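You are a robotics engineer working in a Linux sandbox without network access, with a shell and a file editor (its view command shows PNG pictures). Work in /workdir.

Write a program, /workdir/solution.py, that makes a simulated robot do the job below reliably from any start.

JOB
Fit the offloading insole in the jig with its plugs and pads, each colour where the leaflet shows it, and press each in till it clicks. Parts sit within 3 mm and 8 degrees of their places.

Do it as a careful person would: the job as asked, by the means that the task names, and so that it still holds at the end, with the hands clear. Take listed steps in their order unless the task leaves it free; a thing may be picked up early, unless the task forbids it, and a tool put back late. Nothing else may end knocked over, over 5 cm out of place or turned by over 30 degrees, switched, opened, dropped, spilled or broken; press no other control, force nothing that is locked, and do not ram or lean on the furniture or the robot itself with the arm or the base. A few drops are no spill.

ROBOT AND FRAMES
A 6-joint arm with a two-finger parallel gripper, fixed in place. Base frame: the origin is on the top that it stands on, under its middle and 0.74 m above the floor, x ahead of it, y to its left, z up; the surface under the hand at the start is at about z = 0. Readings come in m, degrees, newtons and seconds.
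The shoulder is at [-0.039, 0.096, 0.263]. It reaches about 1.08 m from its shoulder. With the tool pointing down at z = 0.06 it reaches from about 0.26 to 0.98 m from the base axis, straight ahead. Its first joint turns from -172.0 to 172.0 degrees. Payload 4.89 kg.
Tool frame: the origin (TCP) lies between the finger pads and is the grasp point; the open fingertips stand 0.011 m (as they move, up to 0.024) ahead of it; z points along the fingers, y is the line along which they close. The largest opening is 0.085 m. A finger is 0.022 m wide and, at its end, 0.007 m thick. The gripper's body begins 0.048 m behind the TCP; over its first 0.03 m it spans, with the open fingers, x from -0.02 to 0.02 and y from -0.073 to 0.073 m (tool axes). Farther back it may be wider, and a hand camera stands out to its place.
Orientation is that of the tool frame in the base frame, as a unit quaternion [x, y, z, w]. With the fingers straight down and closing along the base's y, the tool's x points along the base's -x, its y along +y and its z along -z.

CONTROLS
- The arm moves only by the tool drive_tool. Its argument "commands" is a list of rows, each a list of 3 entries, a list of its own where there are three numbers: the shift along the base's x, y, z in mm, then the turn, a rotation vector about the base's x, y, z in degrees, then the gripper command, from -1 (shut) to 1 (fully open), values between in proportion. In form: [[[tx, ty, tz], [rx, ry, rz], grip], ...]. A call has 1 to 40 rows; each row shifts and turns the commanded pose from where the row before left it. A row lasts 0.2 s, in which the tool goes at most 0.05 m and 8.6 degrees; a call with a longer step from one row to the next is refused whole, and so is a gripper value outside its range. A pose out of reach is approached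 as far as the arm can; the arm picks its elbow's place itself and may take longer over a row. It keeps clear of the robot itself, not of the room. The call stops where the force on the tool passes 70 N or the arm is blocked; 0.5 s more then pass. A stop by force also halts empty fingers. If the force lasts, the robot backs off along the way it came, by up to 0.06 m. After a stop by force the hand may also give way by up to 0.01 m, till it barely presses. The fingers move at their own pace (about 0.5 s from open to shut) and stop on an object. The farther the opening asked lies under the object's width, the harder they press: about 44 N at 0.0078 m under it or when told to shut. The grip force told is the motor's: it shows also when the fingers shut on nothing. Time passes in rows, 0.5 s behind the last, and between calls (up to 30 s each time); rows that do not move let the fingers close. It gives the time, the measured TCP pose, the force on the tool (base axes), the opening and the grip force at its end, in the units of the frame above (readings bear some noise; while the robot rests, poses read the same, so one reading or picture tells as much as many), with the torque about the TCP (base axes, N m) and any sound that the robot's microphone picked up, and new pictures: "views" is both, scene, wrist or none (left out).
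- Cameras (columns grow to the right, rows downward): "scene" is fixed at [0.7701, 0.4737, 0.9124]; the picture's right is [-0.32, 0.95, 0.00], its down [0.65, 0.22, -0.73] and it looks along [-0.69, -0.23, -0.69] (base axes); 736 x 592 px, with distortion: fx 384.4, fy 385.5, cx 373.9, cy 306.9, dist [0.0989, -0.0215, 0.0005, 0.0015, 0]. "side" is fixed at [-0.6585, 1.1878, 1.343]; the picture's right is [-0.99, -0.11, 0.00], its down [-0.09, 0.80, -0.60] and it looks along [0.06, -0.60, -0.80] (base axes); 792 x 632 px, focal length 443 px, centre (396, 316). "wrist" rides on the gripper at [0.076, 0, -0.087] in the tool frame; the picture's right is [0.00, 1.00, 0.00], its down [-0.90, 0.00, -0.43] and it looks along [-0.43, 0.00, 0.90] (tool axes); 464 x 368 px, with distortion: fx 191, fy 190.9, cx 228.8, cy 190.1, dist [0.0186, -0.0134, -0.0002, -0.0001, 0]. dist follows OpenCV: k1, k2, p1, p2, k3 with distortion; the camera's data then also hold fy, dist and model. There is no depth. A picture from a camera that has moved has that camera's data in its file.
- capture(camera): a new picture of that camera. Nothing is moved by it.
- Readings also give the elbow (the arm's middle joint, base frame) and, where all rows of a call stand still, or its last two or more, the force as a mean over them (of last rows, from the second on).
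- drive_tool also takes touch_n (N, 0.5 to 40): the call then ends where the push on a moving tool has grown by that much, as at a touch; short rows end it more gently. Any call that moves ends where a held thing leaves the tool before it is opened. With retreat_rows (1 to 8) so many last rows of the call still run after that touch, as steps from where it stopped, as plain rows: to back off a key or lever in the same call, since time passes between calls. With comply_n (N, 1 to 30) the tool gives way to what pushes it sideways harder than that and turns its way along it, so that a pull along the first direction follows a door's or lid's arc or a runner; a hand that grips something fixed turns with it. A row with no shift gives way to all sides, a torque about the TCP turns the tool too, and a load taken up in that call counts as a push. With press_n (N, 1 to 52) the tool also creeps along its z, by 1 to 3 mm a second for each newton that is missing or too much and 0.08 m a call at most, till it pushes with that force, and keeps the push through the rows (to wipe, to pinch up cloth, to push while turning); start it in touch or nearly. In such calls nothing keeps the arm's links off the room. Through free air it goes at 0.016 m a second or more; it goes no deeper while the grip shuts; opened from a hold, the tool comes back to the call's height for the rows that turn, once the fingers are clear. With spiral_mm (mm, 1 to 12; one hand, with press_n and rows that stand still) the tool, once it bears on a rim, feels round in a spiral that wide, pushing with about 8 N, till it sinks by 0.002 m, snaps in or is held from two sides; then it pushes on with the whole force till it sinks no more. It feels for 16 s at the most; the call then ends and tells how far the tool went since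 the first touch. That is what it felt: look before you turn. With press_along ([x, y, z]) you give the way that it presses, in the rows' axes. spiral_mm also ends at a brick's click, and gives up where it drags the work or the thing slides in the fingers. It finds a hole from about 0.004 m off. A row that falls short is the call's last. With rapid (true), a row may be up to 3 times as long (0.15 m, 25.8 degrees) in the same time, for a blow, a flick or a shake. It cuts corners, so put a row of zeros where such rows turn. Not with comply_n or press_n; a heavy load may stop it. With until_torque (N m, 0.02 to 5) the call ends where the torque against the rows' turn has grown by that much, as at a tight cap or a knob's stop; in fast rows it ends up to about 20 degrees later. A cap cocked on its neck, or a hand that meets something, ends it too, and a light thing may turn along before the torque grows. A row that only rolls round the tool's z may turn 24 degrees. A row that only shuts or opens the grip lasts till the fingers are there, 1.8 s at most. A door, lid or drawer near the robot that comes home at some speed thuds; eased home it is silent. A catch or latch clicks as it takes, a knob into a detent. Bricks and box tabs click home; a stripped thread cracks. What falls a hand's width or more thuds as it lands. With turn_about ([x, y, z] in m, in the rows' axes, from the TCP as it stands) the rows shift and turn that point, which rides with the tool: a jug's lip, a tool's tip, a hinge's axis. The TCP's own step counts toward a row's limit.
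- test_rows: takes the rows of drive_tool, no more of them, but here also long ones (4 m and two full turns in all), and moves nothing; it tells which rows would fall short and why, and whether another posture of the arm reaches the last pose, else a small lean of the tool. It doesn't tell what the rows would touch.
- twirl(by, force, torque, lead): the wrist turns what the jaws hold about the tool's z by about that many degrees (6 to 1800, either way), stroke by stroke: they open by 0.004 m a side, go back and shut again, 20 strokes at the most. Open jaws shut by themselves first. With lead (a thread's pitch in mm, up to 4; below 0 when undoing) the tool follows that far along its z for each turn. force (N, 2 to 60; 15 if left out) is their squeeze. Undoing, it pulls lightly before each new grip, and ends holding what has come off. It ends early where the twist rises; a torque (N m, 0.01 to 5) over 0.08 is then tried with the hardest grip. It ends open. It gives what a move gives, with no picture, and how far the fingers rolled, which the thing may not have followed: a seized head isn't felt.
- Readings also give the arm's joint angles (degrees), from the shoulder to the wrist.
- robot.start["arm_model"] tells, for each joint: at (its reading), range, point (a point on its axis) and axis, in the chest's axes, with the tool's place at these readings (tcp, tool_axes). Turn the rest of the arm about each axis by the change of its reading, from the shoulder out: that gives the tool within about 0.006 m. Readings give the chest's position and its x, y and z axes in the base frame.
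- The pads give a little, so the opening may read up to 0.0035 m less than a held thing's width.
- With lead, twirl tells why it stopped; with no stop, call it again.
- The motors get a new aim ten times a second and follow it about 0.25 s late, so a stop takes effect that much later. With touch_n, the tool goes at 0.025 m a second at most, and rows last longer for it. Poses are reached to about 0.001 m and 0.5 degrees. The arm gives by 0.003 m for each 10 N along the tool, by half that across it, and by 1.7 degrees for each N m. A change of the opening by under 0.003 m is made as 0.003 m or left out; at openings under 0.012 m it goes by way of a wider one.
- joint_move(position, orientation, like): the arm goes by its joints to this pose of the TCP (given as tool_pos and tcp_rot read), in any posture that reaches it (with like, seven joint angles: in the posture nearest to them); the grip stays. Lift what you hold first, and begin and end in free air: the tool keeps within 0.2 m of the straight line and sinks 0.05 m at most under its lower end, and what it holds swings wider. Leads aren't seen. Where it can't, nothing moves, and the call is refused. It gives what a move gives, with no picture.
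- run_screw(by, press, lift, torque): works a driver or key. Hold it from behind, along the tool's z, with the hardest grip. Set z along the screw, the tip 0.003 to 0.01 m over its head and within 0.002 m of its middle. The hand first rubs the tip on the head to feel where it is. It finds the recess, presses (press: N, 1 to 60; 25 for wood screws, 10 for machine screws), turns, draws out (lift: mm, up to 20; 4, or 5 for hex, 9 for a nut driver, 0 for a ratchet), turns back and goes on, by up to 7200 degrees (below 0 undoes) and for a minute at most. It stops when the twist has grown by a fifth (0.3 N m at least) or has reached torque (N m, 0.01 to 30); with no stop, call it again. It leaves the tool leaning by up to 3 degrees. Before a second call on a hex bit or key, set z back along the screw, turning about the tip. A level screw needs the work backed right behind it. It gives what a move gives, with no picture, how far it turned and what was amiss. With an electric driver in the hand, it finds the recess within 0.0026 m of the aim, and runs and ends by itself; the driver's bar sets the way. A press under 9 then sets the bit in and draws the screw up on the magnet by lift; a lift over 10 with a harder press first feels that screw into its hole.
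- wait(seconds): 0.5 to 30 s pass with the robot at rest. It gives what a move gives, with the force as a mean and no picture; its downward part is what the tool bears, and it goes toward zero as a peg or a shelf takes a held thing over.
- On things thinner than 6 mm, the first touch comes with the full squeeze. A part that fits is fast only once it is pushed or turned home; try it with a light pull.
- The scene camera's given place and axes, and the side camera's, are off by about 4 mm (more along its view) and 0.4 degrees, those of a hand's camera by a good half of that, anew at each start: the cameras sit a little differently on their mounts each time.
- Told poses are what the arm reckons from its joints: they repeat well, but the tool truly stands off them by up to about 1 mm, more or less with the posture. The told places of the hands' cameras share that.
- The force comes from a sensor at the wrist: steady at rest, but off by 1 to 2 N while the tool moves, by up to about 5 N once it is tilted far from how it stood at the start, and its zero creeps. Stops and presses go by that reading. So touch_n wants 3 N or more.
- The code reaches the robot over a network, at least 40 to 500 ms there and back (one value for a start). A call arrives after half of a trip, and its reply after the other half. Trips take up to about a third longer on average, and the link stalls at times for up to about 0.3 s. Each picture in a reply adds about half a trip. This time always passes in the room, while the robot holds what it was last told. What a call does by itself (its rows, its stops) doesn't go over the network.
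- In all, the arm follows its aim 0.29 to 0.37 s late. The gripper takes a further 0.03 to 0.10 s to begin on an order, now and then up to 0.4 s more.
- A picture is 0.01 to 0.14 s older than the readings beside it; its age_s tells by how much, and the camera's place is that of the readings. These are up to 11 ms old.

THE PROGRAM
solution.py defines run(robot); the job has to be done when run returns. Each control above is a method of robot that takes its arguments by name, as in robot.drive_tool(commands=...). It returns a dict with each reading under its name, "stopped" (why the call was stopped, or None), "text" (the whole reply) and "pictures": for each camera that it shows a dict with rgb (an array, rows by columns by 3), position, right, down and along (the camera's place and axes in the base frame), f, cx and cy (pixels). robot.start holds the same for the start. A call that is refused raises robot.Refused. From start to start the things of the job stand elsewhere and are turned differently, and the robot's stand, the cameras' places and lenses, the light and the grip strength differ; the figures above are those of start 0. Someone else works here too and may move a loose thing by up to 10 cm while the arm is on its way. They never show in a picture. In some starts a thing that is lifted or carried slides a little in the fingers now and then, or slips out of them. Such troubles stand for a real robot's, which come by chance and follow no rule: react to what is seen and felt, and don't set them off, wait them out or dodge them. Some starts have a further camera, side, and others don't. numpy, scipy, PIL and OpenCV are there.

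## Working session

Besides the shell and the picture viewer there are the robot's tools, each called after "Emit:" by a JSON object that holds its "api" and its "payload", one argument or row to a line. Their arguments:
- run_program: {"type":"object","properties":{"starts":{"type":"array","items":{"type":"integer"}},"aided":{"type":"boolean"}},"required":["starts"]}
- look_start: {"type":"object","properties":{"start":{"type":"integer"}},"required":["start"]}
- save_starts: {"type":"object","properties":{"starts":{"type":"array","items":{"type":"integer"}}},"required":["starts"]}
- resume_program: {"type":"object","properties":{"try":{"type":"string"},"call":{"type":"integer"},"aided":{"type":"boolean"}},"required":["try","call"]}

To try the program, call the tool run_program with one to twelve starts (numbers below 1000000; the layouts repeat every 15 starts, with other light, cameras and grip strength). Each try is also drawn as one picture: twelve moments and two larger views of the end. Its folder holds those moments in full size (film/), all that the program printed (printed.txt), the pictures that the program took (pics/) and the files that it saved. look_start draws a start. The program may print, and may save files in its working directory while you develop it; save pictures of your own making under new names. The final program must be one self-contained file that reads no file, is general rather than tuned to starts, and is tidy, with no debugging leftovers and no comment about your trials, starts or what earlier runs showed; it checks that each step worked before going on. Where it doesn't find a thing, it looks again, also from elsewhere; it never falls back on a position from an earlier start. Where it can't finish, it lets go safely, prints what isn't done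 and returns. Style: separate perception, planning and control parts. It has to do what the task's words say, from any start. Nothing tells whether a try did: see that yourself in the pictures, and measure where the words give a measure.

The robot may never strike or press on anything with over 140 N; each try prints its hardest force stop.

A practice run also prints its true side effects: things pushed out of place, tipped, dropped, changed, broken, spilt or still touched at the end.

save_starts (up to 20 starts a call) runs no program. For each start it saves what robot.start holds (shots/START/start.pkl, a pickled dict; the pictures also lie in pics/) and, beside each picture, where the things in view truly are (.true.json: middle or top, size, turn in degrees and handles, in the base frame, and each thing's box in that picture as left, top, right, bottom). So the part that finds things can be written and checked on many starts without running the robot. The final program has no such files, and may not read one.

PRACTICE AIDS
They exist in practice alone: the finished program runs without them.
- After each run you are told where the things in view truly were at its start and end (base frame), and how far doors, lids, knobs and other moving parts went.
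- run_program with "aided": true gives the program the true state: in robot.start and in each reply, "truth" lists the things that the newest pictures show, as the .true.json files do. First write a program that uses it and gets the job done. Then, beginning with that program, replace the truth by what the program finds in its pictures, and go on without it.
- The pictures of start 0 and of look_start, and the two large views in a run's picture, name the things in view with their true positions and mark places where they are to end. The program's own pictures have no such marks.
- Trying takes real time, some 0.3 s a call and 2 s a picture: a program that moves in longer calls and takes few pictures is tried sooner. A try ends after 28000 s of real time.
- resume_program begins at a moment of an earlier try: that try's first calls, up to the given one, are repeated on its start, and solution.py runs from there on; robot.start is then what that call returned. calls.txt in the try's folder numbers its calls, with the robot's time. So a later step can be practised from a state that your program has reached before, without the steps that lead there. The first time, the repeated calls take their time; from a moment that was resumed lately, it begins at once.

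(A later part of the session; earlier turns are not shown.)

```bash
cd /workdir && cat src/42_job.py dev/debug.py dev/build.sh; ls runs/011_start0 runs/012_start8 runs/013_start0
```

```text
# ======================================================================================
# Control: finding the kit and its parts
# ======================================================================================

class Scout:
    """Moves the hand camera about and keeps track of where everything is."""

    def __init__(self, arm):
        self.arm, self.room = arm, arm.room
        self.palette = None
        self.sightings = []
        self.false_leads = []
        self.spots = []
        self.filled = []

    def rough_insoles(self):
        """Likely poses of the insole: from the first pictures, then from a sweep of the hand camera."""
        for name, picture in sorted(self.arm.robot.start["pictures"].items()):
            view = View(picture)
            if name == "wrist":
                view.tool, view.opening = self.arm.tool, self.arm.opening
            yield search_insole(view)
        for bearing in (0, 45, 90, -45, -90):
            self.room.insole = self.room.leaflet = None
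            self.arm.rise(0.36 - self.arm.tool.p[2])
            self.arm.go(Pose(hand_down(bearing), turn("z", bearing) @ [0.5, 0, 0.36]), REST_OPENING)
            yield search_insole(self.arm.look())

    def find_insole(self):
        for score, insole in self.rough_insoles():
            if score > 0.4:
                self.room.insole, self.room.leaflet_play = insole, 0.03
                self.room.leaflet = insole @ Pose(p=[0.01, 0.21, -INSOLE_TOP])
                if self.measure_insole():
                    return
        raise Unfinished("the insole was not found")

    def measure_insole(self):
        """Views the insole from all sides, which also calibrates the camera's mount and colours."""
        score, insole = search_insole(self.arm.view(self.room.insole.p, 0.24), self.room.insole.p[:2], 0.3, 3 * MM)
        if score < 0.4:
            return False
        self.room.insole = insole
        views, fits = [], []
        for swing in (90, 0, -90, 180, 45, -135):
            view = self.arm.view(insole.p, 0.16, 5, insole.yaw + swing)
            fit, share = fit_insole(view, insole, [6, 6, 6, 1, 1, 3], hidden=view.hand_mask(), reaches=(10, 6, 4, 2, 1.5))
            if share > 0.7:
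                views.append(view)
                fits.append(fit)
            if len(views) == 4:
                break
        if len(views) < 3:
            return False
        self.arm.camera_offset, self.room.insole = calibrate(views, fits, fits[0].pose)
        for view in views:
            view.camera = view.told @ self.arm.camera_offset
        self.palette = Palette(insole_colour(views, self.room.insole))
        self.spots += [spot for view in views for spot in free_spots(view, self.palette, self.room.insole)]
        return True

    def read_leaflet(self):
        """The sockets with their colours, in the order of the leaflet's steps."""
        for distance, slant, aside in ((0.17, 35, 0), (0.24, 40, -0.04), (0.14, 50, 0), (0.3, 30, 0.04), (0.12, 30, 0)):
            guess = self.room.leaflet
            view = self.arm.view(guess(on_plan([0, 0]) + [aside, 0, 0]), distance, slant, guess.yaw + 90)
            leaflet = locate_leaflet(view, self.palette, guess)
            if leaflet is not None:
                self.room.leaflet, self.room.leaflet_play = leaflet, 3 * MM
                colours = read_colours(view, self.palette, leaflet)
                if colours is not None:
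                    return sorted(colours.items(), key=lambda step: STEP_ORDER.index(step[1]))
        raise Unfinished("the leaflet could not be read")

    def note(self, view):
        """Replaces what was known of the area in view by what this picture shows."""
        insole = self.room.insole
        seated = [socket.mouth(insole)(socket.shape.points - POCKET_DEPTH * UP) for socket in self.filled]
        hidden = view.hand_mask() | view.fill([leaflet_solid(self.room.leaflet)] + seated, 1)
        fresh = sight_parts(view, self.palette, hidden)
        for sighting in fresh:
            x, y, _ = insole.inv()(sighting.position)
            by_the_stops = -0.02 < cv2.pointPolygonTest(np.float32(INSOLE_EDGE), (x, y), True) < 0.004
            sighting.doubt += 2 * (by_the_stops and sighting.colour in ("yellow", "orange"))
            sighting.doubt += 10 * (max(0, abs(x) - 0.55) + max(0, abs(y - 0.03) - 0.2))
        fresh = [sighting for sighting in fresh if sighting.doubt < 3]

        def outdated(old):
            around = old.position + 0.025 * np.array([[1, 1, 0], [1, -1, 0], [-1, 1, 0], [-1, -1, 0]])
            return (well_seen(view, around) & (view.look_up(around, hidden)[0] == 0)).all() or any(
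                new.colour == old.colour and np.linalg.norm(new.position - old.position) < 0.02 for new in fresh)
        self.keep([old for old in self.sightings if not outdated(old)] + fresh)
        return fresh

    def keep(self, sightings):
        self.sightings = sightings
        self.room.parts = np.array([[*s.position[:2], SHAPE_OF[s.colour].radius + 4 * MM, 0.032]
                                    for s in sightings if s.doubt < 1.5]).reshape(-1, 4)

    def expect(self, colour, position):
        self.keep(self.sightings + [Sighting(colour, position)])

    def survey(self, places, distance, swing=0):
        for x, y in places:
            try:
                view = self.arm.view(self.room.insole([x, y, 0]), distance, 5, self.room.insole.yaw + swing)
            except Setback:
                continue
            self.note(view)
            self.spots += free_spots(view, self.palette, self.room.insole)
            self.room.heaps = np.vstack([self.room.heaps, find_heaps(view, self.palette, self.room.insole)])

    def survey_boards(self):
        self.survey([(0.24, 0.04), (0.42, 0.04), (-0.24, 0.04), (-0.42, 0.04)], 0.29)

    def leads(self, colour, near):
        """The sightings of a colour that are still worth a closer look, the likeliest first."""
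        def doubt(sighting):
            return sighting.doubt + sum(name == colour and np.linalg.norm(place - sighting.position) < 0.015
                                        for name, place in self.false_leads)
        leads = [sighting for sighting in self.sightings if sighting.colour == colour and doubt(sighting) < 3]
        return sorted(leads, key=lambda s: max(doubt(s), 0.5) + min(np.linalg.norm(s.position - near), 0.5) * 3)

    def search(self, colour, near):
        """The best lead for a colour; looks further and further afield until there is one."""
        x, y, _ = self.room.insole.inv()(near)
        sweeps = [([(x, min(y, 0.12))], 0.29, 180)]
        sweeps += [([(along, 0.03)], 0.29, 180) for along in sorted((-0.45, -0.23, 0, 0.23, 0.45), key=lambda a: abs(a - x))]
        sweeps += [([(along, across)], 0.22, swing) for across, swing in ((0.17, 90), (-0.15, -90))
                   for along in (-0.55, -0.33, -0.11, 0.11, 0.33, 0.55)]
        for sweep in sweeps:
            leads = self.leads(colour, near)
            if leads and leads[0].doubt < 1.5:
                break
            self.survey(*sweep)
        leads = self.leads(colour, near)
        if not leads:
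            raise Unfinished(f"no {colour} part was found")
        return leads[0]

    def measure(self, lead):
        """Looks at a lead from several sides and returns the part that lies there."""
        colour, shape = lead.colour, SHAPE_OF[lead.colour]
        view = self.arm.view(lead.position, 0.18)
        self.keep([sighting for sighting in self.sightings if sighting is not lead])
        fresh = [sighting for sighting in self.note(view) if sighting.colour == colour]
        target = min(fresh, key=lambda s: np.linalg.norm(s.position - lead.position) + 0.02 * s.doubt, default=None)
        if target is None or np.linalg.norm(target.position - lead.position) > 0.05:
            self.false_leads.append((colour, lead.position))
            raise Setback(f"the {colour} part isn't where it was")

        outlines = [Outline(target.blob, view.hand_mask())]
        close_up = 0.045 + 2.2 * shape.radius
        for distance, slant in ((0.12, 33), (0.12, 33), (close_up, 33) if shape.flat_top else (0.12, 40)):
            self.add_outline(outlines, distance, slant)
        pose, misfit = fit_part(shape, outlines)
        if misfit > 2.1 or not -4 * MM < pose(shape.points)[:, 2].min() < INSOLE_TOP + 8 * MM:
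            self.false_leads.append((colour, target.position))
            raise Setback(f"what was seen doesn't match the {colour} part")

        known = True
        if shape.flat_top:
            evidence = right_way_up(shape, pose, outlines[-1])
            while abs(evidence) < 1 and len(outlines) < 8:
                self.add_outline(outlines, close_up, 33)
                evidence += right_way_up(shape, pose, outlines[-1])
            pose, known = (pose if evidence > -0.1 else shape.overturned(pose)), evidence != 0
        self.keep([sighting for sighting in self.sightings if sighting is not target])
        terrain = Terrain(target, self.sightings, self.palette, self.room.insole, pose.p)
        return Part(colour, shape, pose, terrain, known)

    def add_outline(self, outlines, distance, slant):
        blobs = [outline.blob for outline in outlines]
        middle = triangulate(blobs)
        view = self.arm.view(middle, distance, slant, taken=[middle - blob.view.camera.p for blob in blobs[-2:]])
        pixel, scale = view.project(middle), view.focal[0] / np.linalg.norm(middle - view.camera.p)
        shape = SHAPE_OF[blobs[0].colour]
        near = [blob for blob in find_blobs(view, self.palette, blobs[0].colour, view.hand_mask(),
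                                            0.15 * shape.area * scale ** 2)
                if np.linalg.norm(blob.pixel - pixel) < 0.025 * scale]
        if not near:
            self.false_leads.append((blobs[0].colour, middle))
            raise Setback(f"the {blobs[0].colour} part is out of sight")
        outlines.append(Outline(min(near, key=lambda blob: np.linalg.norm(blob.pixel - pixel)), view.hand_mask()))

    def spots_for(self, part_position, socket):
        """For each wrist posture, the free spots from which the socket can be reached, the handiest first."""
        goal = socket.mouth(self.room.insole).p
        at_goal = set(self.room.postures_at(goal))
        spots = [(spot, at_goal & set(self.room.postures_at(spot)))
                 for spot in np.unique(np.round(self.spots, 4), axis=0).reshape(-1, 3)
                 if all(np.linalg.norm(spot[:2] - post[:2]) > post[2] + 0.06 for post in self.room.parts)]
        spots.sort(key=lambda entry: np.linalg.norm(entry[0] - goal) + np.linalg.norm(entry[0] - part_position))
        return {flipped: [spot for spot, postures in sorted(spots, key=lambda entry: flipped not in entry[1]) if postures]
                for flipped in (False, True)}

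    def relocate_insole(self):
        """Finds the insole afresh near its last place."""
        view = self.arm.view(self.room.insole.p, 0.26)
        score, guess = search_insole(view, self.room.insole.p[:2], 0.3, 3 * MM)
        fit, share = fit_insole(view, guess, [6, 6, 1.5, 1, 0.5, 3], self.empty, view.hand_mask(), (8, 5, 3, 1.5))
        if score > 0.3 and share > 0.6:
            self.room.insole = fit.pose

    @property
    def empty(self):
        return [socket for socket in SOCKETS if socket not in self.filled]


# ---- development tracing -----------------------------------------------------------
import pickle as _pickle, time as _time, traceback as _tb, sys as _sys
np.set_printoptions(precision=2, suppress=True, linewidth=200)
_LOG = []; _A = []
def _say(*a): print(f"[{_A[0].reading['time']:6.1f} #{len(_LOG):3d}]", *a)
def _wrap(owner, name, after):
    f = owner[name] if isinstance(owner, dict) else getattr(owner, name)
    def g(*a, **k):
        r = f(*a, **k); after(r, *a, **k); return r
    if isinstance(owner, dict): owner[name] = g
    else: setattr(owner, name, g)
G = globals()
_init = Arm.__init__
def _i(self, robot): _A.append(self); _init(self, robot)
Arm.__init__ = _i
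_look = Arm.look
def _l(self):
    r = self.robot.capture(camera="wrist"); pic = r["pictures"]["wrist"]; v = self.hand_view(pic)
    _LOG.append(dict(tag=_sys._getframe(2 if _sys._getframe(1).f_code.co_name == 'view' else 1).f_code.co_name, pic=pic, p=v.tool.p, R=v.tool.R, w=v.opening, cam=(v.camera.R, v.camera.p), q=self.reading['joint angles'], truth=r.get('truth')))
    return v
Arm.look = _l
_META = {}
def _cal(r, *a): _say('calibrate', (_A[0].mount @ r[0]).step_from(_A[0].mount), r[1].p / MM, round(r[1].yaw, 2)); _META['insole'] = (r[1].R, r[1].p)
_wrap(G, 'calibrate', _cal)
_wrap(G, 'insole_colour', lambda r, *a: (_say('white', r), _META.update(white=r)))
_wrap(G, 'search_insole', lambda r, *a: _say('search', round(r[0], 2), r[1].p, round(r[1].yaw)))
_wrap(G, 'locate_leaflet', lambda r, *a: _say('leaflet', r and (r.p / MM, round(r.yaw, 1))))
_wrap(G, 'read_colours', lambda r, *a: _say('colours', r and list(r.values())[:6]))
_wrap(Scout, 'survey_boards', lambda r, s: _say('sightings', ' '.join(f"{x.colour}({x.position[0]:.3f},{x.position[1]:.3f})d{x.doubt:.1f}" for x in s.sightings), 'spots', len(s.spots), 'heaps', len(s.room.heaps)))
_wrap(G, 'fit_part', lambda r, sh, o: _say('fit', o[0].blob.colour, r[0](sh.centre) / MM, 'yaw %.1f tilt %.1f misfit %.2f low %.1f' % (r[0].yaw, r[0].tilt, r[1], r[0](sh.points)[:, 2].min() / MM)))
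_wrap(G, 'right_way_up', lambda r, sh, p, o: _say('  way up %.2f at %.3f' % (r, np.linalg.norm(o.view.camera.p - p(sh.centre)))))
def _d(t): return f"{t.p/MM} lean {angle_between(t.R[:,2],-UP):.0f} dip {np.degrees(np.arcsin(-t.R[2,0])):.0f} head {Pose(t.R@FINGERS_DOWN).yaw:.0f}"
_wrap(G, 'plan_fitting', lambda r, *a: r or _say('  no direct plan'))
_wrap(G, 'plan_moving', lambda r, part, *a: _say('  move', r and f"{_d(r.pick)} -> {_d(r.drop)} w {r.width/MM:.1f} open {r.stance.opening/MM:.1f} flipped {r.stance.flipped} hold {r.hold(part.shape.centre)/MM} result tilt {(r.drop@r.hold).tilt:.0f}"))
_wrap(G, 'fit_held', lambda r, v, sh, h, *a: (_say('  held', r and r.step_from(h)), _LOG[-1].update(hold=(h.R, h.p))))
_wrap(G, 'fit_insole', lambda r, v, g, *a, **k: _sys._getframe(2).f_code.co_name in ('aim', 'relocate_insole') and _say('  insole', r[0].pose.step_from(_A[0].room.insole), 'share %.2f' % r[1]))
def _aim(r, s, *a): _META['mouth'] = r; None
_wrap(Fitter, 'aim', _aim)
_wrap(Arm, 'drive', lambda r, s, *a, **k: _sys._getframe(2).f_code.co_name == 'insert' and _say('  entry', s.tool.step_from(_META['mouth'])[:3], s.reading['force'], k or ''))
_wrap(Room, 'explore', lambda r, s, a, b, c: _say('  explore', r and len(r), a, b))
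_wrap(Arm, 'accepts', lambda r, s, p: r or _say('  refused', _d(p[-1])))
_wrap(Arm, 'feel', lambda r, s, *a, **k: r and _say('  feel in', _sys._getframe(2).f_code.co_name, 'short %.1f' % (r / MM), s.reading['force']))
_wrap(Arm, 'grip', lambda r, s, w: _sys._getframe(2).f_code.co_name == 'take' and _say('  grip asked %.1f reads %.1f force %.0f' % (w / MM, s.opening / MM, s.reading['finger_force'])))
def _rd(r, s, reading):
    h = [l for l in reading['text'].splitlines() if l.startswith('heard')]
    st = s.halted
    if h: _say('  ', h, reading['force'], 'z %.1f' % (reading['tool_pos'][2] / MM))
    if st and 'as much as was asked' not in st and 'sank and' not in st: _say('  STOP', st[:150], reading['tool_pos'], reading['joint angles'])
_wrap(Arm, 'read', _rd)
_sp = Arm.set_posture
def _s(self, f):
    if f != self.flipped: _say('flip to', f)
    _sp(self, f)
Arm.set_posture = _s
_run = run
def run(robot):
    t = _time.process_time()
    try: _run(robot)
    except Exception: print(_tb.format_exc())
    _say('end; cpu %.0f' % (_time.process_time() - t))
    _META.pop('mouth', None)
    for l in _LOG: l['meta'] = _META
    _pickle.dump(_LOG, open('log.pkl', 'wb'))
#!/bin/bash
# build.sh [final]
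cd /workdir
cat src/*.py > dev/lib.py
if [ "$1" = final ]; then cp dev/lib.py solution.py; else cat dev/lib.py dev/debug.py $2 > solution.py; fi
python -m py_compile solution.py
runs/011_start0:
calls.txt
film
film.png
pics
printed.txt
solution.py

runs/012_start8:
calls.txt
film
film.png
pics
printed.txt
solution.py

runs/013_start0:
calls.txt
film
film.png
oracle.pkl
pics
printed.txt
solution.py
```

Emit:
{"api": "run_program", "payload": {
  "starts": [0,4]
}}

```text
start 0: the program ran to its end; ended at 1067 s after 558 calls; force stops 1, the hardest at 100 N; side effects: none; picture: runs/014_start0/film.png
truly, at the start (base frame, m): heel plug middle [0.375, 0.432, 0.013], turned -105.0 degrees; arch pad middle [0.398, 0.647, 0.016], turned -133.0 degrees; side wedge middle [0.304, -0.144, 0.014], turned 37.0 degrees; forefoot dome middle [0.383, -0.205, 0.015], turned 71.0 degrees; toe bar middle [0.245, 0.624, 0.014], turned -140.0 degrees; soft plug middle [0.263, -0.038, 0.013], turned 58.0 degrees; medium plug middle [0.289, 0.59, 0.013], turned -65.0 degrees; firm plug middle [0.326, -0.199, 0.013], turned -157.0 degrees; firm plug middle [0.189, 0.498, 0.013], turned -78.0 degrees; medium plug middle [0.185, -0.052, 0.013], turned -110.0 degrees; soft plug middle [0.192, 0.633, 0.013], turned -159.0 degrees; offloading insole middle [0.221, 0.23, 0.017], turned -90.0 degrees; insole jig middle [0.225, 0.23, 0.01], turned -90.0 degrees; insole left board middle [0.263, 0.574, 0.004], turned -93.0 degrees; insole leaflet middle [0.537, 0.215, 0.133], turned -90.0 degrees
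truly, at the end (base frame, m): heel plug middle [0.222, 0.338, 0.019], turned -102.0 degrees; arch pad middle [0.236, 0.263, 0.023], turned -90.0 degrees; side wedge middle [0.2, 0.266, 0.021], turned -90.0 degrees; forefoot dome middle [0.221, 0.206, 0.022], turned -90.0 degrees; toe bar middle [0.212, 0.139, 0.021], turned -90.0 degrees; soft plug middle [0.247, 0.114, 0.019], turned 90.0 degrees; medium plug middle [0.186, 0.18, 0.019], turned -90.0 degrees; firm plug middle [0.204, 0.172, 0.019], turned -151.0 degrees; firm plug middle [0.221, 0.166, 0.019], turned -92.0 degrees; medium plug middle [0.239, 0.164, 0.019], turned -90.0 degrees; soft plug middle [0.257, 0.167, 0.019], turned -150.0 degrees; offloading insole middle [0.222, 0.23, 0.017], turned -90.0 degrees; insole jig middle [0.225, 0.23, 0.01], turned -90.0 degrees; insole leaflet middle [0.537, 0.215, 0.133], turned -90.0 degrees; insole right board middle [0.26, -0.092, 0.004], turned -90.0 degrees; insole left board middle [0.263, 0.574, 0.004], turned -93.0 degrees
 the stop); the commanded pose is now the measured one [0.234, 0.2506, 0.0473] [29.1, 13.8, 0.0, 155.1, 168.3, 89.9, -69.6]
[ 845.1 #103]   entry [-0.43 -0.14 -4.55] [6.0, 13.0, -6.8] {'press_n': 8, 'spiral_mm': 3}
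[ 853.3 #103]   feel in bed_in short 3.6 [1.0, 0.1, -0.3]
[ 854.6 #103]    ['heard: snap'] [2.2, 0.5, 1.0] z 54.9
arch: the green part clicked in
[ 867.2 #107] fit orange [244.5  624.01  13.68] yaw -140.3 tilt 0.0 misfit 1.03 low 8.2
[ 867.2 #107]   no direct plan
[ 867.2 #107]   move [246.11 616.11  33.45] lean 0 dip -0 head -84 -> [233.11 471.59  32.97] lean 0 dip -0 head -84 w 15.0 open 25.0 flipped False hold [ 8.03 -0.73 19.77] result tilt 0
[ 877.8 #107]   grip asked 8.0 reads 14.5 force 28
[ 888.8 #107] flip to True
[ 916.2 #111] fit orange [232.38 479.33  13.58] yaw -142.0 tilt 0.0 misfit 0.73 low 8.1
[ 927.0 #111]   grip asked 8.0 reads 14.1 force 26
[ 928.7 #112]   held [0.45 0.6  0.04 0.06 0.01 1.87]
[ 933.2 #113]   insole [-0.46 -0.24  0.29  0.    0.02  0.1 ] share 0.98
[ 933.2 #113]   held [ 0.3  -0.19 -0.03 -0.   -0.09 -0.08]
[ 937.6 #113]   entry [-0.33 -0.2  -0.94] [1.9, 0.4, 3.4] 
[ 944.8 #113]   entry [ 0.97  1.6  -4.64] [0.9, -1.2, 0.3] {'press_n': 8, 'spiral_mm': 3}
[ 952.1 #113]   feel in bed_in short 3.2 [1.5, 0.2, 0.8]
[ 957.0 #113]    ['heard: snap'] [3.8, -0.1, 33.8] z 50.0
toe bar: the orange part clicked in
[ 979.5 #117] fit teal [ 383.24 -206.39   13.57] yaw 70.6 tilt 0.0 misfit 0.23 low 8.1
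[ 988.9 #117]   grip asked 20.0 reads 26.9 force 30
[ 990.5 #118]   held [-0.43  0.06  0.15  0.01  0.07 -0.4 ]
[ 998.6 #119]   insole [ 0.08  0.46  0.56 -0.04 -0.01  0.29] share 1.00
[ 998.6 #119]   held [ 1.94 -0.3  -0.04 -0.   -0.14  2.04]
forefoot dome: the part has shifted in the fingers; trying again
[1005.0 #119]   feel in put_down short 6.7 [1.3, 0.3, 0.2]
[1017.7 #123] fit teal [360.7  180.4    5.49] yaw -90.3 tilt 0.0 misfit 0.17 low -0.0
[1026.4 #123]   grip asked 20.0 reads 26.9 force 31
[1027.8 #124]   held [-0.26  0.12  0.21  0.02  0.13  0.04]
[1031.3 #125]   insole [ 0.11  0.6   0.59 -0.01 -0.01  0.27] share 1.00
[1031.3 #125]   held [ 0.25 -0.05 -0.18  0.   -0.43 -0.3 ]
[1034.6 #125]   entry [-0.2   0.09 -1.74] [2.5, 0.2, 6.6] 
[1053.7 #125]   entry [ 0.2   0.49 -4.34] [2.1, -12.6, 8.0] {'press_n': 8, 'spiral_mm': 3}
[1061.4 #125]   feel in bed_in short 3.5 [1.6, 0.1, 0.3]
[1063.9 #125]    ['heard: snap'] [2.9, 0.5, 15.9] z 52.7
forefoot dome: the teal part clicked in
All parts are fitted.
[1067.2 #125] end; cpu 30

start 4: the program ran to its end; ended at 958 s after 511 calls; force stops 0; side effects: none; picture: runs/014_start4/film.png
truly, at the start (base frame, m): heel plug middle [0.871, -0.283, 0.013], turned 150.0 degrees; arch pad middle [0.835, -0.409, 0.015], turned -19.0 degrees; side wedge middle [0.184, -0.39, 0.014], turned 119.0 degrees; forefoot dome middle [0.284, -0.346, 0.015], turned -6.0 degrees; toe bar middle [0.934, -0.169, 0.014], turned -28.0 degrees; soft plug middle [0.063, -0.263, 0.013], turned 180.0 degrees; medium plug middle [0.946, -0.372, 0.013], turned -18.0 degrees; firm plug middle [0.143, -0.265, 0.013], turned 49.0 degrees; firm plug middle [0.726, -0.208, 0.013], turned -160.0 degrees; medium plug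 middle [0.198, -0.185, 0.013], turned 160.0 degrees; soft plug middle [0.873, -0.232, 0.013], turned 113.0 degrees; insole leaflet middle [0.452, -0.542, 0.133], turned 179.0 degrees; offloading insole middle [0.48, -0.221, 0.017], turned -180.0 degrees; insole jig middle [0.48, -0.225, 0.01], turned -180.0 degrees; insole right board middle [0.158, -0.26, 0.004], turned -180.0 degrees
truly, at the end (base frame, m): heel plug middle [0.588, -0.221, 0.019], turned 150.0 degrees; arch pad middle [0.512, -0.235, 0.023], turned -180.0 degrees; side wedge middle [0.515, -0.199, 0.021], turned 180.0 degrees; forefoot dome middle [0.456, -0.221, 0.022], turned -180.0 degrees; toe bar middle [0.388, -0.212, 0.021], turned 179.0 degrees; soft plug middle [0.364, -0.247, 0.019], turned -180.0 degrees; medium plug middle [0.43, -0.186, 0.019], turned 0.0 degrees; firm plug middle [0.416, -0.221, 0.019], turned 60.0 degrees; firm plug middle [0.422, -0.204, 0.019], turned -120.0 degrees; medium plug middle [0.414, -0.239, 0.019], turned 179.0 degrees; soft plug middle [0.417, -0.257, 0.019], turned 120.0 degrees; offloading insole middle [0.48, -0.221, 0.017], turned 180.0 degrees; insole jig middle [0.48, -0.225, 0.01], turned -180.0 degrees; insole leaflet middle [0.452, -0.542, 0.133], turned 179.0 degrees; insole right board middle [0.158, -0.26, 0.004], turned -180.0 degrees; insole left board middle [0.812, -0.27, 0.004], turned -175.0 degrees
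eld [ 0.09  0.05 -0.05 -0.   -0.16 -0.15]
[ 748.9 #103]   entry [ 0.17 -0.02 -3.2 ] [1.1, 1.6, 0.3] 
[ 756.7 #103]   feel in bed_in short 3.2 [1.0, 2.1, 1.6]
[ 758.9 #103]    ['heard: snap'] [-2.8, 3.5, 14.8] z 50.2
side wedge: the purple part clicked in
[ 777.4 #107] fit green [ 833.21 -408.39   11.77] yaw -21.3 tilt 21.4 misfit 0.44 low 0.1
[ 777.4 #107]   move [ 835.4  -411.01   29.14] lean 12 dip -11 head -96 -> [ 730.94 -328.01   30.7 ] lean 10 dip 10 head -96 w 55.6 open 65.6 flipped False hold [-0.98 -1.13 17.63] result tilt 0
[ 787.6 #107]   grip asked 48.6 reads 55.6 force 30
[ 794.9 #107]   feel in put_down short 1.7 [1.8, 1.4, 0.8]
[ 805.7 #111] fit green [ 729.91 -331.35   13.45] yaw -21.6 tilt 0.0 misfit 0.46 low 8.0
[ 813.0 #111]   grip asked 16.6 reads 23.6 force 30
[ 814.5 #112]   held [-0.59 -0.37  0.4  -0.05  0.8   0.61]
[ 822.1 #113]   insole [ 0.5  -0.14  0.3   0.   -0.02 -0.17] share 0.85
[ 822.1 #113]   held [ 0.51  0.07 -0.08  0.03 -0.48 -0.46]
[ 826.0 #113]   entry [ 0.13 -0.35 -1.99] [-1.2, 1.8, 4.2] 
[ 844.8 #113]   entry [-1.07  0.25 -4.99] [1.8, -0.7, 6.2] {'press_n': 8, 'spiral_mm': 3}
[ 852.2 #113]   feel in bed_in short 3.3 [1.0, 1.0, 1.5]
[ 857.8 #113]    ['heard: snap'] [-6.6, 7.5, 37.7] z 54.2
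arch: the green part clicked in
[ 870.4 #117] fit orange [ 933.02 -168.25   13.44] yaw -27.7 tilt 0.0 misfit 0.96 low 7.9
[ 878.9 #117]   grip asked 8.0 reads 14.0 force 30
[ 880.4 #118]   held [-0.47  0.14  0.29  0.04  0.61  3.03]
[ 886.8 #119]   insole [ 0.28  0.09  0.6  -0.03 -0.03  0.13] share 0.89
[ 886.8 #119]   held [ 0.32  0.06 -0.07  0.   -0.21 -0.79]
[ 891.6 #119]   entry [-0.29 -0.35 -3.23] [1.5, 1.3, 0.6] 
[ 898.6 #119]   feel in bed_in short 3.0 [1.4, 0.6, 1.4]
[ 904.1 #119]    ['heard: snap'] [-3.8, 7.0, 41.2] z 49.8
toe bar: the orange part clicked in
[ 915.0 #123] fit teal [ 282.94 -347.05   13.51] yaw -6.6 tilt 0.0 misfit 0.34 low 8.0
[ 923.0 #123]   grip asked 20.0 reads 26.8 force 30
[ 924.5 #124]   held [-0.05 -0.28  0.42 -0.01  0.5  -0.29]
[ 931.7 #125]   insole [ 0.84 -0.57  0.34 -0.02  0.04  0.09] share 0.98
[ 931.7 #125]   held [ 0.58 -0.15 -0.12  0.01 -0.37 -0.14]
[ 935.6 #125]   entry [-0.05 -0.15 -1.77] [0.6, 1.5, 3.8] 
[ 943.6 #125]   entry [-1.75 -0.45 -4.67] [2.5, 2.2, 1.9] {'press_n': 8, 'spiral_mm': 3}
[ 950.7 #125]   feel in bed_in short 3.2 [1.9, 1.1, 1.9]
[ 955.1 #125]    ['heard: snap'] [-3.4, 6.8, 32.5] z 52.1
forefoot dome: the teal part clicked in
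All parts are fitted.
[ 958.1 #125] end; cpu 25
```

```bash
cd /workdir; cut -c1-230 runs/014_start0/printed.txt | grep -v "way up" | head -230
```

```text
[   0.0 #  0] search 0.61 [0.22 0.24 0.02] -90
[   3.2 #  1] search 0.78 [0.22 0.23 0.02] -90
[  22.7 #  5] calibrate [ 2.39  2.19 -3.03  0.16 -0.04  0.16] [220.91 229.55  22.89] -90.14
[  22.7 #  5] white [217.42 160.44 127.96]
[  27.8 #  6] leaflet None
[  29.3 #  7] leaflet None
[  29.3 #  7] flip to True
[  47.7 #  8] leaflet (array([436.61, 216.98,  -0.  ]), np.float64(-90.4))
[  47.7 #  8] colours ['red', 'red', 'yellow', 'blue', 'blue', 'yellow']
[  47.7 #  8]   explore 3 [  0.36   0.09   0.22   0.    -0.   -45.  ] [  0.26  -0.07   0.22 269.86   0.     0.  ]
[  61.1 # 10]   explore 4 [  0.23  -0.24   0.22 239.86   0.     0.  ] [  0.26   0.36   0.2  269.86  15.    -0.04]
[  68.4 # 12] sightings red(0.262,-0.039)d0.1 yellow(0.184,-0.052)d0.3 blue(0.326,-0.200)d0.3 purple(0.305,-0.145)d0.0 teal(0.385,-0.204)d0.0 blue(0.188,0.499)d0.4 pink(0.375,0.432)d0.1 red(0.192,0.633)d0.1 yellow(0.289,0.590)d0.3
[  85.0 # 16] fit red [262.58 -38.19  13.51] yaw -1.8 tilt 0.0 misfit 0.42 low 8.0
[  96.5 # 16]   grip asked 7.0 reads 14.1 force 30
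[  97.9 # 17]   held [-0.08  0.06  0.1  -0.   -0.02  0.42]
[ 101.6 # 18]   insole [ 0.13  0.39  0.16 -0.05 -0.03 -0.03] share 0.97
[ 101.6 # 18]   held [-0.22  0.08  0.    0.    0.01  0.29]
[ 104.9 # 18]   entry [-0.05 -0.65 -2.57] [-0.1, -0.7, 0.2] 
[ 112.4 # 18]   feel in bed_in short 3.6 [0.1, -0.5, 1.9]
[ 114.8 # 18]    ['heard: snap'] [-0.9, -1.4, 15.0] z 48.5
big toe: the red part clicked in
[ 116.5 # 18] flip to False
[ 141.0 # 22] fit red [192.46 632.81  13.28] yaw -98.5 tilt 0.0 misfit 0.51 low 7.8
[ 152.4 # 23]   no direct plan
[ 152.4 # 23]   move [192.46 632.81  33.08] lean 0 dip -0 head -158 -> [281.5 479.4  33. ] lean 0 dip -0 head -158 w 14.0 open 24.0 flipped False hold [ 0.   0.  19.8] result tilt 0
[ 161.0 # 23]   grip asked 7.0 reads 14.1 force 29
[ 172.4 # 23] flip to True
[ 189.0 # 27] fit red [280.98 478.61  13.52] yaw 140.7 tilt 0.0 misfit 0.38 low 8.0
[ 202.3 # 27]   grip asked 7.0 reads 14.1 force 30
[ 203.9 # 28]   held [ 0.23  0.    0.08  0.   -0.01 -0.59]
[ 208.2 # 29]   insole [ 0.24  0.37  0.46 -0.07 -0.01 -0.04] share 0.99
[ 208.2 # 29]   held [ 0.11  0.08  0.04  0.   -0.    0.09]
[ 212.6 # 29]   entry [ 0.02 -0.74 -1.46] [0.7, 0.4, 3.6] 
[ 219.7 # 29]   entry [ 0.02  0.96 -4.66] [0.4, -1.3, 0.6] {'press_n': 8, 'spiral_mm': 3}
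[ 226.9 # 29]   feel in bed_in short 3.6 [0.2, -0.5, 1.8]
[ 229.4 # 29]    ['heard: snap'] [1.7, 0.1, 17.0] z 48.3
first ball: the red part clicked in
[ 231.0 # 29]   refused [241.56 -19.57 103.94] lean 0 dip -0 head 30
[ 231.0 # 29]   refused [241.56 -19.57 103.94] lean 0 dip -0 head 30
[ 256.4 # 33] fit yellow [184.83 -51.85  13.7 ] yaw -104.9 tilt 0.0 misfit 1.82 low 8.2
[ 267.7 # 34]   no direct plan
[ 267.7 # 34]   move [189.3  -50.63  35.21] lean 20 dip 20 head -165 -> [284.78 -19.39  35.23] lean 20 dip 20 head -165 w 14.0 open 24.0 flipped True hold [ 3.   0.  21.8] result tilt 0
[ 280.0 # 34]   grip asked 7.0 reads 14.5 force 29
[ 301.0 # 38] fit yellow [279.94 -21.8   13.7 ] yaw 72.7 tilt 0.0 misfit 1.41 low 8.2
[ 315.3 # 39]   grip asked 7.0 reads 14.1 force 30
[ 316.8 # 40]   held [ 0.27  0.11  0.04 -0.   -0.    0.8 ]
[ 320.4 # 41]   insole [-0.14  0.57 -0.29 -0.09 -0.01  0.19] share 0.98
[ 320.4 # 41]   held [-0.06  0.05  0.02  0.   -0.02 -0.3 ]
[ 323.8 # 41]   entry [ 0.09 -0.01 -3.02] [-0.4, 0.2, 0.7] 
[ 330.8 # 41]   feel in bed_in short 3.8 [-0.1, 0.1, 0.3]
[ 334.5 # 41]    ['heard: snap'] [1.3, 0.1, 26.0] z 48.3
second ball: the yellow part clicked in
[ 336.1 # 41] flip to False
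[ 363.4 # 45] fit yellow [289.42 589.48  13.42] yaw -3.3 tilt 0.0 misfit 1.35 low 7.9
[ 368.3 # 46]   no direct plan
[ 368.3 # 46]   move [289.42 589.48  33.22] lean 0 dip -0 head -63 -> [281.7 539.4  33. ] lean 0 dip -0 head -63 w 14.0 open 24.0 flipped False hold [ 0.   0.  19.8] result tilt 0
[ 378.7 # 46]   grip asked 7.0 reads 14.1 force 29
[ 389.1 # 46] flip to True
[ 411.8 # 49]   explore None [  0.37   0.52   0.05 390.27   7.56 -12.95] [  0.28   0.48   0.06 270.42 -45.    -0.33]
[ 415.0 # 50] fit yellow [281.84 540.81  13.61] yaw 177.2 tilt 0.0 misfit 1.45 low 8.1
[ 415.0 # 50]   explore 2 [  0.28   0.54   0.07 297.2    0.     0.  ] [  0.19   0.18   0.08 269.86  -0.04  -0.02]
[ 415.0 # 50]   explore 3 [  0.34   0.58   0.05 390.42  22.79 -38.8 ] [  0.28   0.54   0.07 297.2    0.     0.  ]
[ 425.3 # 50]   grip asked 7.0 reads 14.1 force 30
[ 427.0 # 51]   held [ 0.3   0.09  0.02  0.   -0.02  0.01]
[ 427.0 # 51]   explore 2 [  0.28   0.54   0.07 297.2    0.     0.  ] [  0.19   0.18   0.08 269.86  -0.04  -0.02]
[ 431.5 # 52]   insole [-0.12  0.33  0.41 -0.1   0.02  0.13] share 1.00
[ 431.5 # 52]   held [-0.04  0.01  0.03  0.   -0.02 -0.31]
[ 434.8 # 52]   entry [ 0.13  0.01 -3.05] [0.0, 0.1, 0.4] 
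[ 441.9 # 52]   feel in bed_in short 3.9 [0.4, 0.2, 0.2]
[ 445.6 # 52]    ['heard: snap'] [1.7, 0.5, 25.7] z 48.2
fifth ball: the yellow part clicked in
[ 467.0 # 56] fit blue [188.8  497.86  13.59] yaw 42.6 tilt 0.0 misfit 0.46 low 8.1
[ 471.3 # 57]   explore 3 [  0.25   0.46   0.05 328.77 -23.32 -38.48] [  0.19   0.5    0.07 282.59   0.     0.  ]
[ 480.0 # 57]   grip asked 7.0 reads 14.1 force 29
[ 481.6 # 58]   held [-0.25  0.1   0.08 -0.   -0.01  0.29]
[ 486.1 # 59]   insole [-0.41  0.52  0.24 -0.06  0.01  0.14] share 0.99
[ 486.1 # 59]   held [-1.56  0.02 -0.05  0.    0.01 -0.67]
third ball: the part has shifted in the fingers; trying again
[ 493.2 # 59]   feel in put_down short 2.8 [0.5, 0.2, 0.6]
[ 511.0 # 63] fit blue [361.26 179.47   5.63] yaw -151.7 tilt 0.0 misfit 0.23 low 0.1
[ 523.7 # 63]   grip asked 7.0 reads 14.1 force 30
[ 525.4 # 64]   held [-0.08  0.05  0.08  0.    0.   -0.44]
[ 528.8 # 65]   insole [-0.19  0.42  0.49 -0.07  0.01  0.12] share 0.99
[ 528.8 # 65]   held [-0.21  0.12 -0.02  0.   -0.01 -0.07]
[ 533.2 # 65]   entry [-0.28  0.08 -2.94] [0.2, -0.3, 0.4] 
[ 540.4 # 65]   feel in bed_in short 3.7 [0.4, 0.0, 1.2]
[ 544.1 # 65]    ['heard: snap'] [0.2, -0.6, 24.0] z 48.3
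third ball: the blue part clicked in
[ 557.1 # 69] fit blue [ 326.25 -198.96   13.56] yaw 24.0 tilt 0.0 misfit 0.29 low 8.1
[ 577.3 # 73]   grip asked 7.0 reads 8.0 force 0
[ 578.5 # 73]   grip asked 24.0 reads 23.9 force 0
fourth ball: the blue part wasn't gripped; trying again
fourth ball: the blue part isn't where it was; trying again
[ 595.9 # 77]   explore 5 [  0.23  -0.27   0.05 -66.2  -13.72  -6.05] [  0.21  -0.15   0.05 143.65  26.67  36.24]
[ 606.8 # 78] fit blue [ 264.92 -190.05   13.44] yaw 18.5 tilt 0.0 misfit 0.36 low 7.9
[ 606.8 # 78]   explore 4 [  0.21  -0.15   0.05 143.48  26.61  36.27] [  0.26  -0.19   0.07 258.49   0.     0.  ]
[ 606.8 # 78]   explore 3 [  0.21  -0.15   0.05 143.65  26.67  36.24] [  0.26  -0.19   0.07 258.49   0.     0.  ]
[ 617.4 # 78]   grip asked 7.0 reads 14.1 force 29
[ 619.0 # 79]   held [ 0.47  0.06  0.12  0.   -0.01 -0.88]
[ 625.9 # 80]   insole [-0.11  0.36  0.31 -0.09  0.02  0.17] share 0.98
[ 625.9 # 80]   held [-0.33  0.02 -0.03  0.    0.01  0.13]
[ 629.3 # 80]   entry [-0.36 -0.35 -2.7 ] [1.1, -0.8, 1.8] 
[ 636.5 # 80]   feel in bed_in short 3.7 [1.1, -0.2, -0.3]
[ 639.1 # 80]    ['heard: snap'] [1.1, 0.0, 10.8] z 48.3
fourth ball: the blue part clicked in
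[ 658.6 # 84] fit pink [374.51 431.79  13.13] yaw -137.7 tilt 27.3 misfit 0.54 low 0.4
[ 658.6 # 84]   explore 3 [  0.31   0.52   0.07 179.36   0.     0.  ] [  0.35   0.35   0.05 299.15 -13.1   -7.31]
[ 664.8 # 85]   move [374.   422.82  30.52] lean 27 dip -27 head -100 -> [331.5  479.3   32.77] lean 0 dip -0 head -100 w 35.7 open 45.7 flipped True hold [ 0.    0.   19.57] result tilt 0
[ 676.1 # 85]   grip asked 28.7 reads 35.9 force 26
[ 683.7 # 85]   feel in put_down short 1.9 [0.9, -0.2, -0.1]
[ 703.0 # 89] fit pink [331.09 479.58  13.66] yaw -1.9 tilt 0.0 misfit 0.44 low 8.2
[ 711.5 # 89]   grip asked 28.7 reads 35.7 force 26
[ 713.0 # 90]   held [ 0.15  0.29  0.17  0.01  0.2  -0.38]
[ 716.5 # 91]   insole [-0.37  0.12  0.29  0.04  0.01  0.12] share 1.00
[ 716.5 # 91]   held [ 0.26  0.04 -0.09  0.01 -0.27  0.03]
[ 719.8 # 91]   entry [ 0.38  0.04 -0.75] [0.3, -0.6, 5.7] 
[ 729.4 # 91]   entry [ 1.08 -0.86 -4.35] [0.1, 1.5, 0.0] {'press_n': 8, 'spiral_mm': 3}
[ 736.5 # 91]   feel in bed_in short 3.8 [0.7, 0.3, 0.8]
[ 742.7 # 91]    ['heard: snap'] [0.4, 0.9, 36.1] z 48.1
heel: the pink part clicked in
[ 755.8 # 95] fit purple [ 305.14 -144.76   13.57] yaw 36.4 tilt 0.0 misfit 0.32 low 8.1
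[ 769.0 # 95]   grip asked 11.7 reads 18.5 force 26
[ 770.6 # 96]   held [ 0.    0.67 -0.21  0.05  0.03  0.72]
[ 776.7 # 97]   insole [ 0.39 -0.56 -0.25 -0.06  0.01 -0.12] share 0.98
[ 776.7 # 97]   held [ 0.1  -0.08 -0.08 -0.   -0.24  0.58]
[ 782.1 # 97]   entry [-0.15 -0.01 -2.63] [0.9, -0.6, -0.1] 
[ 790.3 # 97]   feel in bed_in short 3.4 [1.4, -0.3, 1.1]
[ 794.0 # 97]    ['heard: snap'] [2.4, 0.5, 21.7] z 50.4
side wedge: the purple part clicked in
[ 795.7 # 97] flip to False
[ 820.8 #101] fit green [398.31 647.64  13.19] yaw -132.5 tilt 0.0 misfit 0.35 low 7.7
[ 832.4 #101]   grip asked 16.6 reads 23.5 force 26
[ 833.9 #102]   held [-1.42  0.57  0.08  0.01  0.14 -1.42]
[ 838.7 #103]   insole [ 0.23 -0.43  0.09  0.06 -0.02 -0.09] share 0.97
[ 838.7 #103]   held [ 0.35  0.01 -0.02  0.02 -0.23 -0.25]
[ 842.0 #103]   entry [ 0.07  0.06 -1.45] [-0.2, 0.7, 4.8] 
[ 845.1 #103]   STOP stopped in row 2: the force on the tool passed its limit at 100 N (the readings are from after the stop); the commanded pose is now the measured one [0.234, 0.2506, 0.0473] [29.1, 13.8, 0.0, 155.1, 168.3, 89.9
[ 845.1 #103]   entry [-0.43 -0.14 -4.55] [6.0, 13.0, -6.8] {'press_n': 8, 'spiral_mm': 3}
[ 853.3 #103]   feel in bed_in short 3.6 [1.0, 0.1, -0.3]
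[ 854.6 #103]    ['heard: snap'] [2.2, 0.5, 1.0] z 54.9
arch: the green part clicked in
[ 867.2 #107] fit orange [244.5  624.01  13.68] yaw -140.3 tilt 0.0 misfit 1.03 low 8.2
[ 867.2 #107]   no direct plan
[ 867.2 #107]   move [246.11 616.11  33.45] lean 0 dip -0 head -84 -> [233.11 471.59  32.97] lean 0 dip -0 head -84 w 15.0 open 25.0 flipped False hold [ 8.03 -0.73 19.77] result tilt 0
[ 877.8 #107]   grip asked 8.0 reads 14.5 force 28
[ 888.8 #107] flip to True
[ 916.2 #111] fit orange [232.38 479.33  13.58] yaw -142.0 tilt 0.0 misfit 0.73 low 8.1
[ 927.0 #111]   grip asked 8.0 reads 14.1 force 26
[ 928.7 #112]   held [0.45 0.6  0.04 0.06 0.01 1.87]
[ 933.2 #113]   insole [-0.46 -0.24  0.29  0.    0.02  0.1 ] share 0.98
[ 933.2 #113]   held [ 0.3  -0.19 -0.03 -0.   -0.09 -0.08]
[ 937.6 #113]   entry [-0.33 -0.2  -0.94] [1.9, 0.4, 3.4] 
[ 944.8 #113]   entry [ 0.97  1.6  -4.64] [0.9, -1.2, 0.3] {'press_n': 8, 'spiral_mm': 3}
[ 952.1 #113]   feel in bed_in short 3.2 [1.5, 0.2, 0.8]
[ 957.0 #113]    ['heard: snap'] [3.8, -0.1, 33.8] z 50.0
toe bar: the orange part clicked in
[ 979.5 #117] fit teal [ 383.24 -206.39   13.57] yaw 70.6 tilt 0.0 misfit 0.23 low 8.1
[ 988.9 #117]   grip asked 20.0 reads 26.9 force 30
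[ 990.5 #118]   held [-0.43  0.06  0.15  0.01  0.07 -0.4 ]
[ 998.6 #119]   insole [ 0.08  0.46  0.56 -0.04 -0.01  0.29] share 1.00
[ 998.6 #119]   held [ 1.94 -0.3  -0.04 -0.   -0.14  2.04]
forefoot dome: the part has shifted in the fingers; trying again
[1005.0 #119]   feel in put_down short 6.7 [1.3, 0.3, 0.2]
[1017.7 #123] fit teal [360.7  180.4    5.49] yaw -90.3 tilt 0.0 misfit 0.17 low -0.0
[1026.4 #123]   grip asked 20.0 reads 26.9 force 31
[1027.8 #124]   held [-0.26  0.12  0.21  0.02  0.13  0.04]
[1031.3 #125]   insole [ 0.11  0.6   0.59 -0.01 -0.01  0.27] share 1.00
[1031.3 #125]   held [ 0.25 -0.05 -0.18  0.   -0.43 -0.3 ]
[1034.6 #125]   entry [-0.2   0.09 -1.74] [2.5, 0.2, 6.6] 
[1053.7 #125]   entry [ 0.2   0.49 -4.34] [2.1, -12.6, 8.0] {'press_n': 8, 'spiral_mm': 3}
[1061.4 #125]   feel in bed_in short 3.5 [1.6, 0.1, 0.3]
[1063.9 #125]    ['heard: snap'] [2.9, 0.5, 15.9] z 52.7
forefoot dome: the teal part clicked in
All parts are fitted.
[1067.2 #125] end; cpu 30
```

View /workdir/runs/014_start0/film.png

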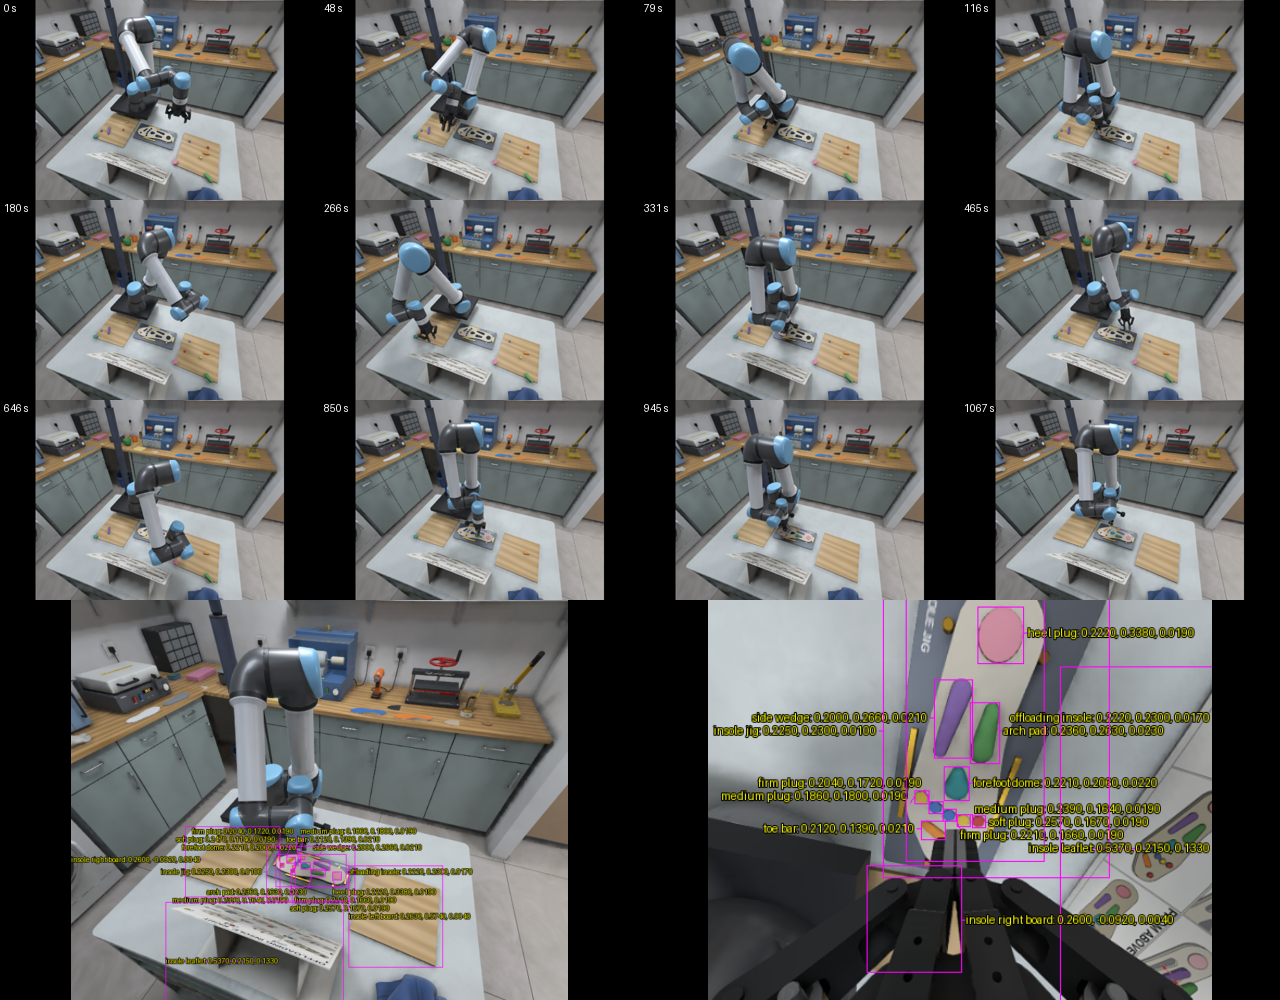

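```bash
cd /workdir && grep -n "" runs/014_start0/calls.txt | awk -F'[ :]+' '{print}' | grep -n -i "spiral" | cut -c1-300; head -3 runs/014_start0/calls.txt | cut -c1-300; grep -B3 -A6 "557.1" runs/014_start0/printed.txt | cut -c1-200; grep "STOP" runs/014_start0/printed.txt
```

```text
1 3.2 s drive_tool
2 3.4 s capture
3 5.5 s drive_tool
[ 540.4 # 65]   feel in bed_in short 3.7 [0.4, 0.0, 1.2]
[ 544.1 # 65]    ['heard: snap'] [0.2, -0.6, 24.0] z 48.3
third ball: the blue part clicked in
[ 557.1 # 69] fit blue [ 326.25 -198.96   13.56] yaw 24.0 tilt 0.0 misfit 0.29 low 8.1
[ 557.1 # 69]   way up -0.19 at 0.126
[ 559.8 # 70]   way up 1.04 at 0.094
[ 562.5 # 71]   way up -0.06 at 0.126
[ 566.1 # 72]   way up -0.31 at 0.127
[ 568.6 # 73]   way up 0.64 at 0.094
[ 577.3 # 73]   grip asked 7.0 reads 8.0 force 0
[ 578.5 # 73]   grip asked 24.0 reads 23.9 force 0
[ 845.1 #103]   STOP stopped in row 2: the force on the tool passed its limit at 100 N (the readings are from after the stop); the commanded pose is now the measured one [0.234, 0.2506, 0.0473] [29.1, 13.8, 0.0, 155.1, 168.3, 89.9, -69.6]
```

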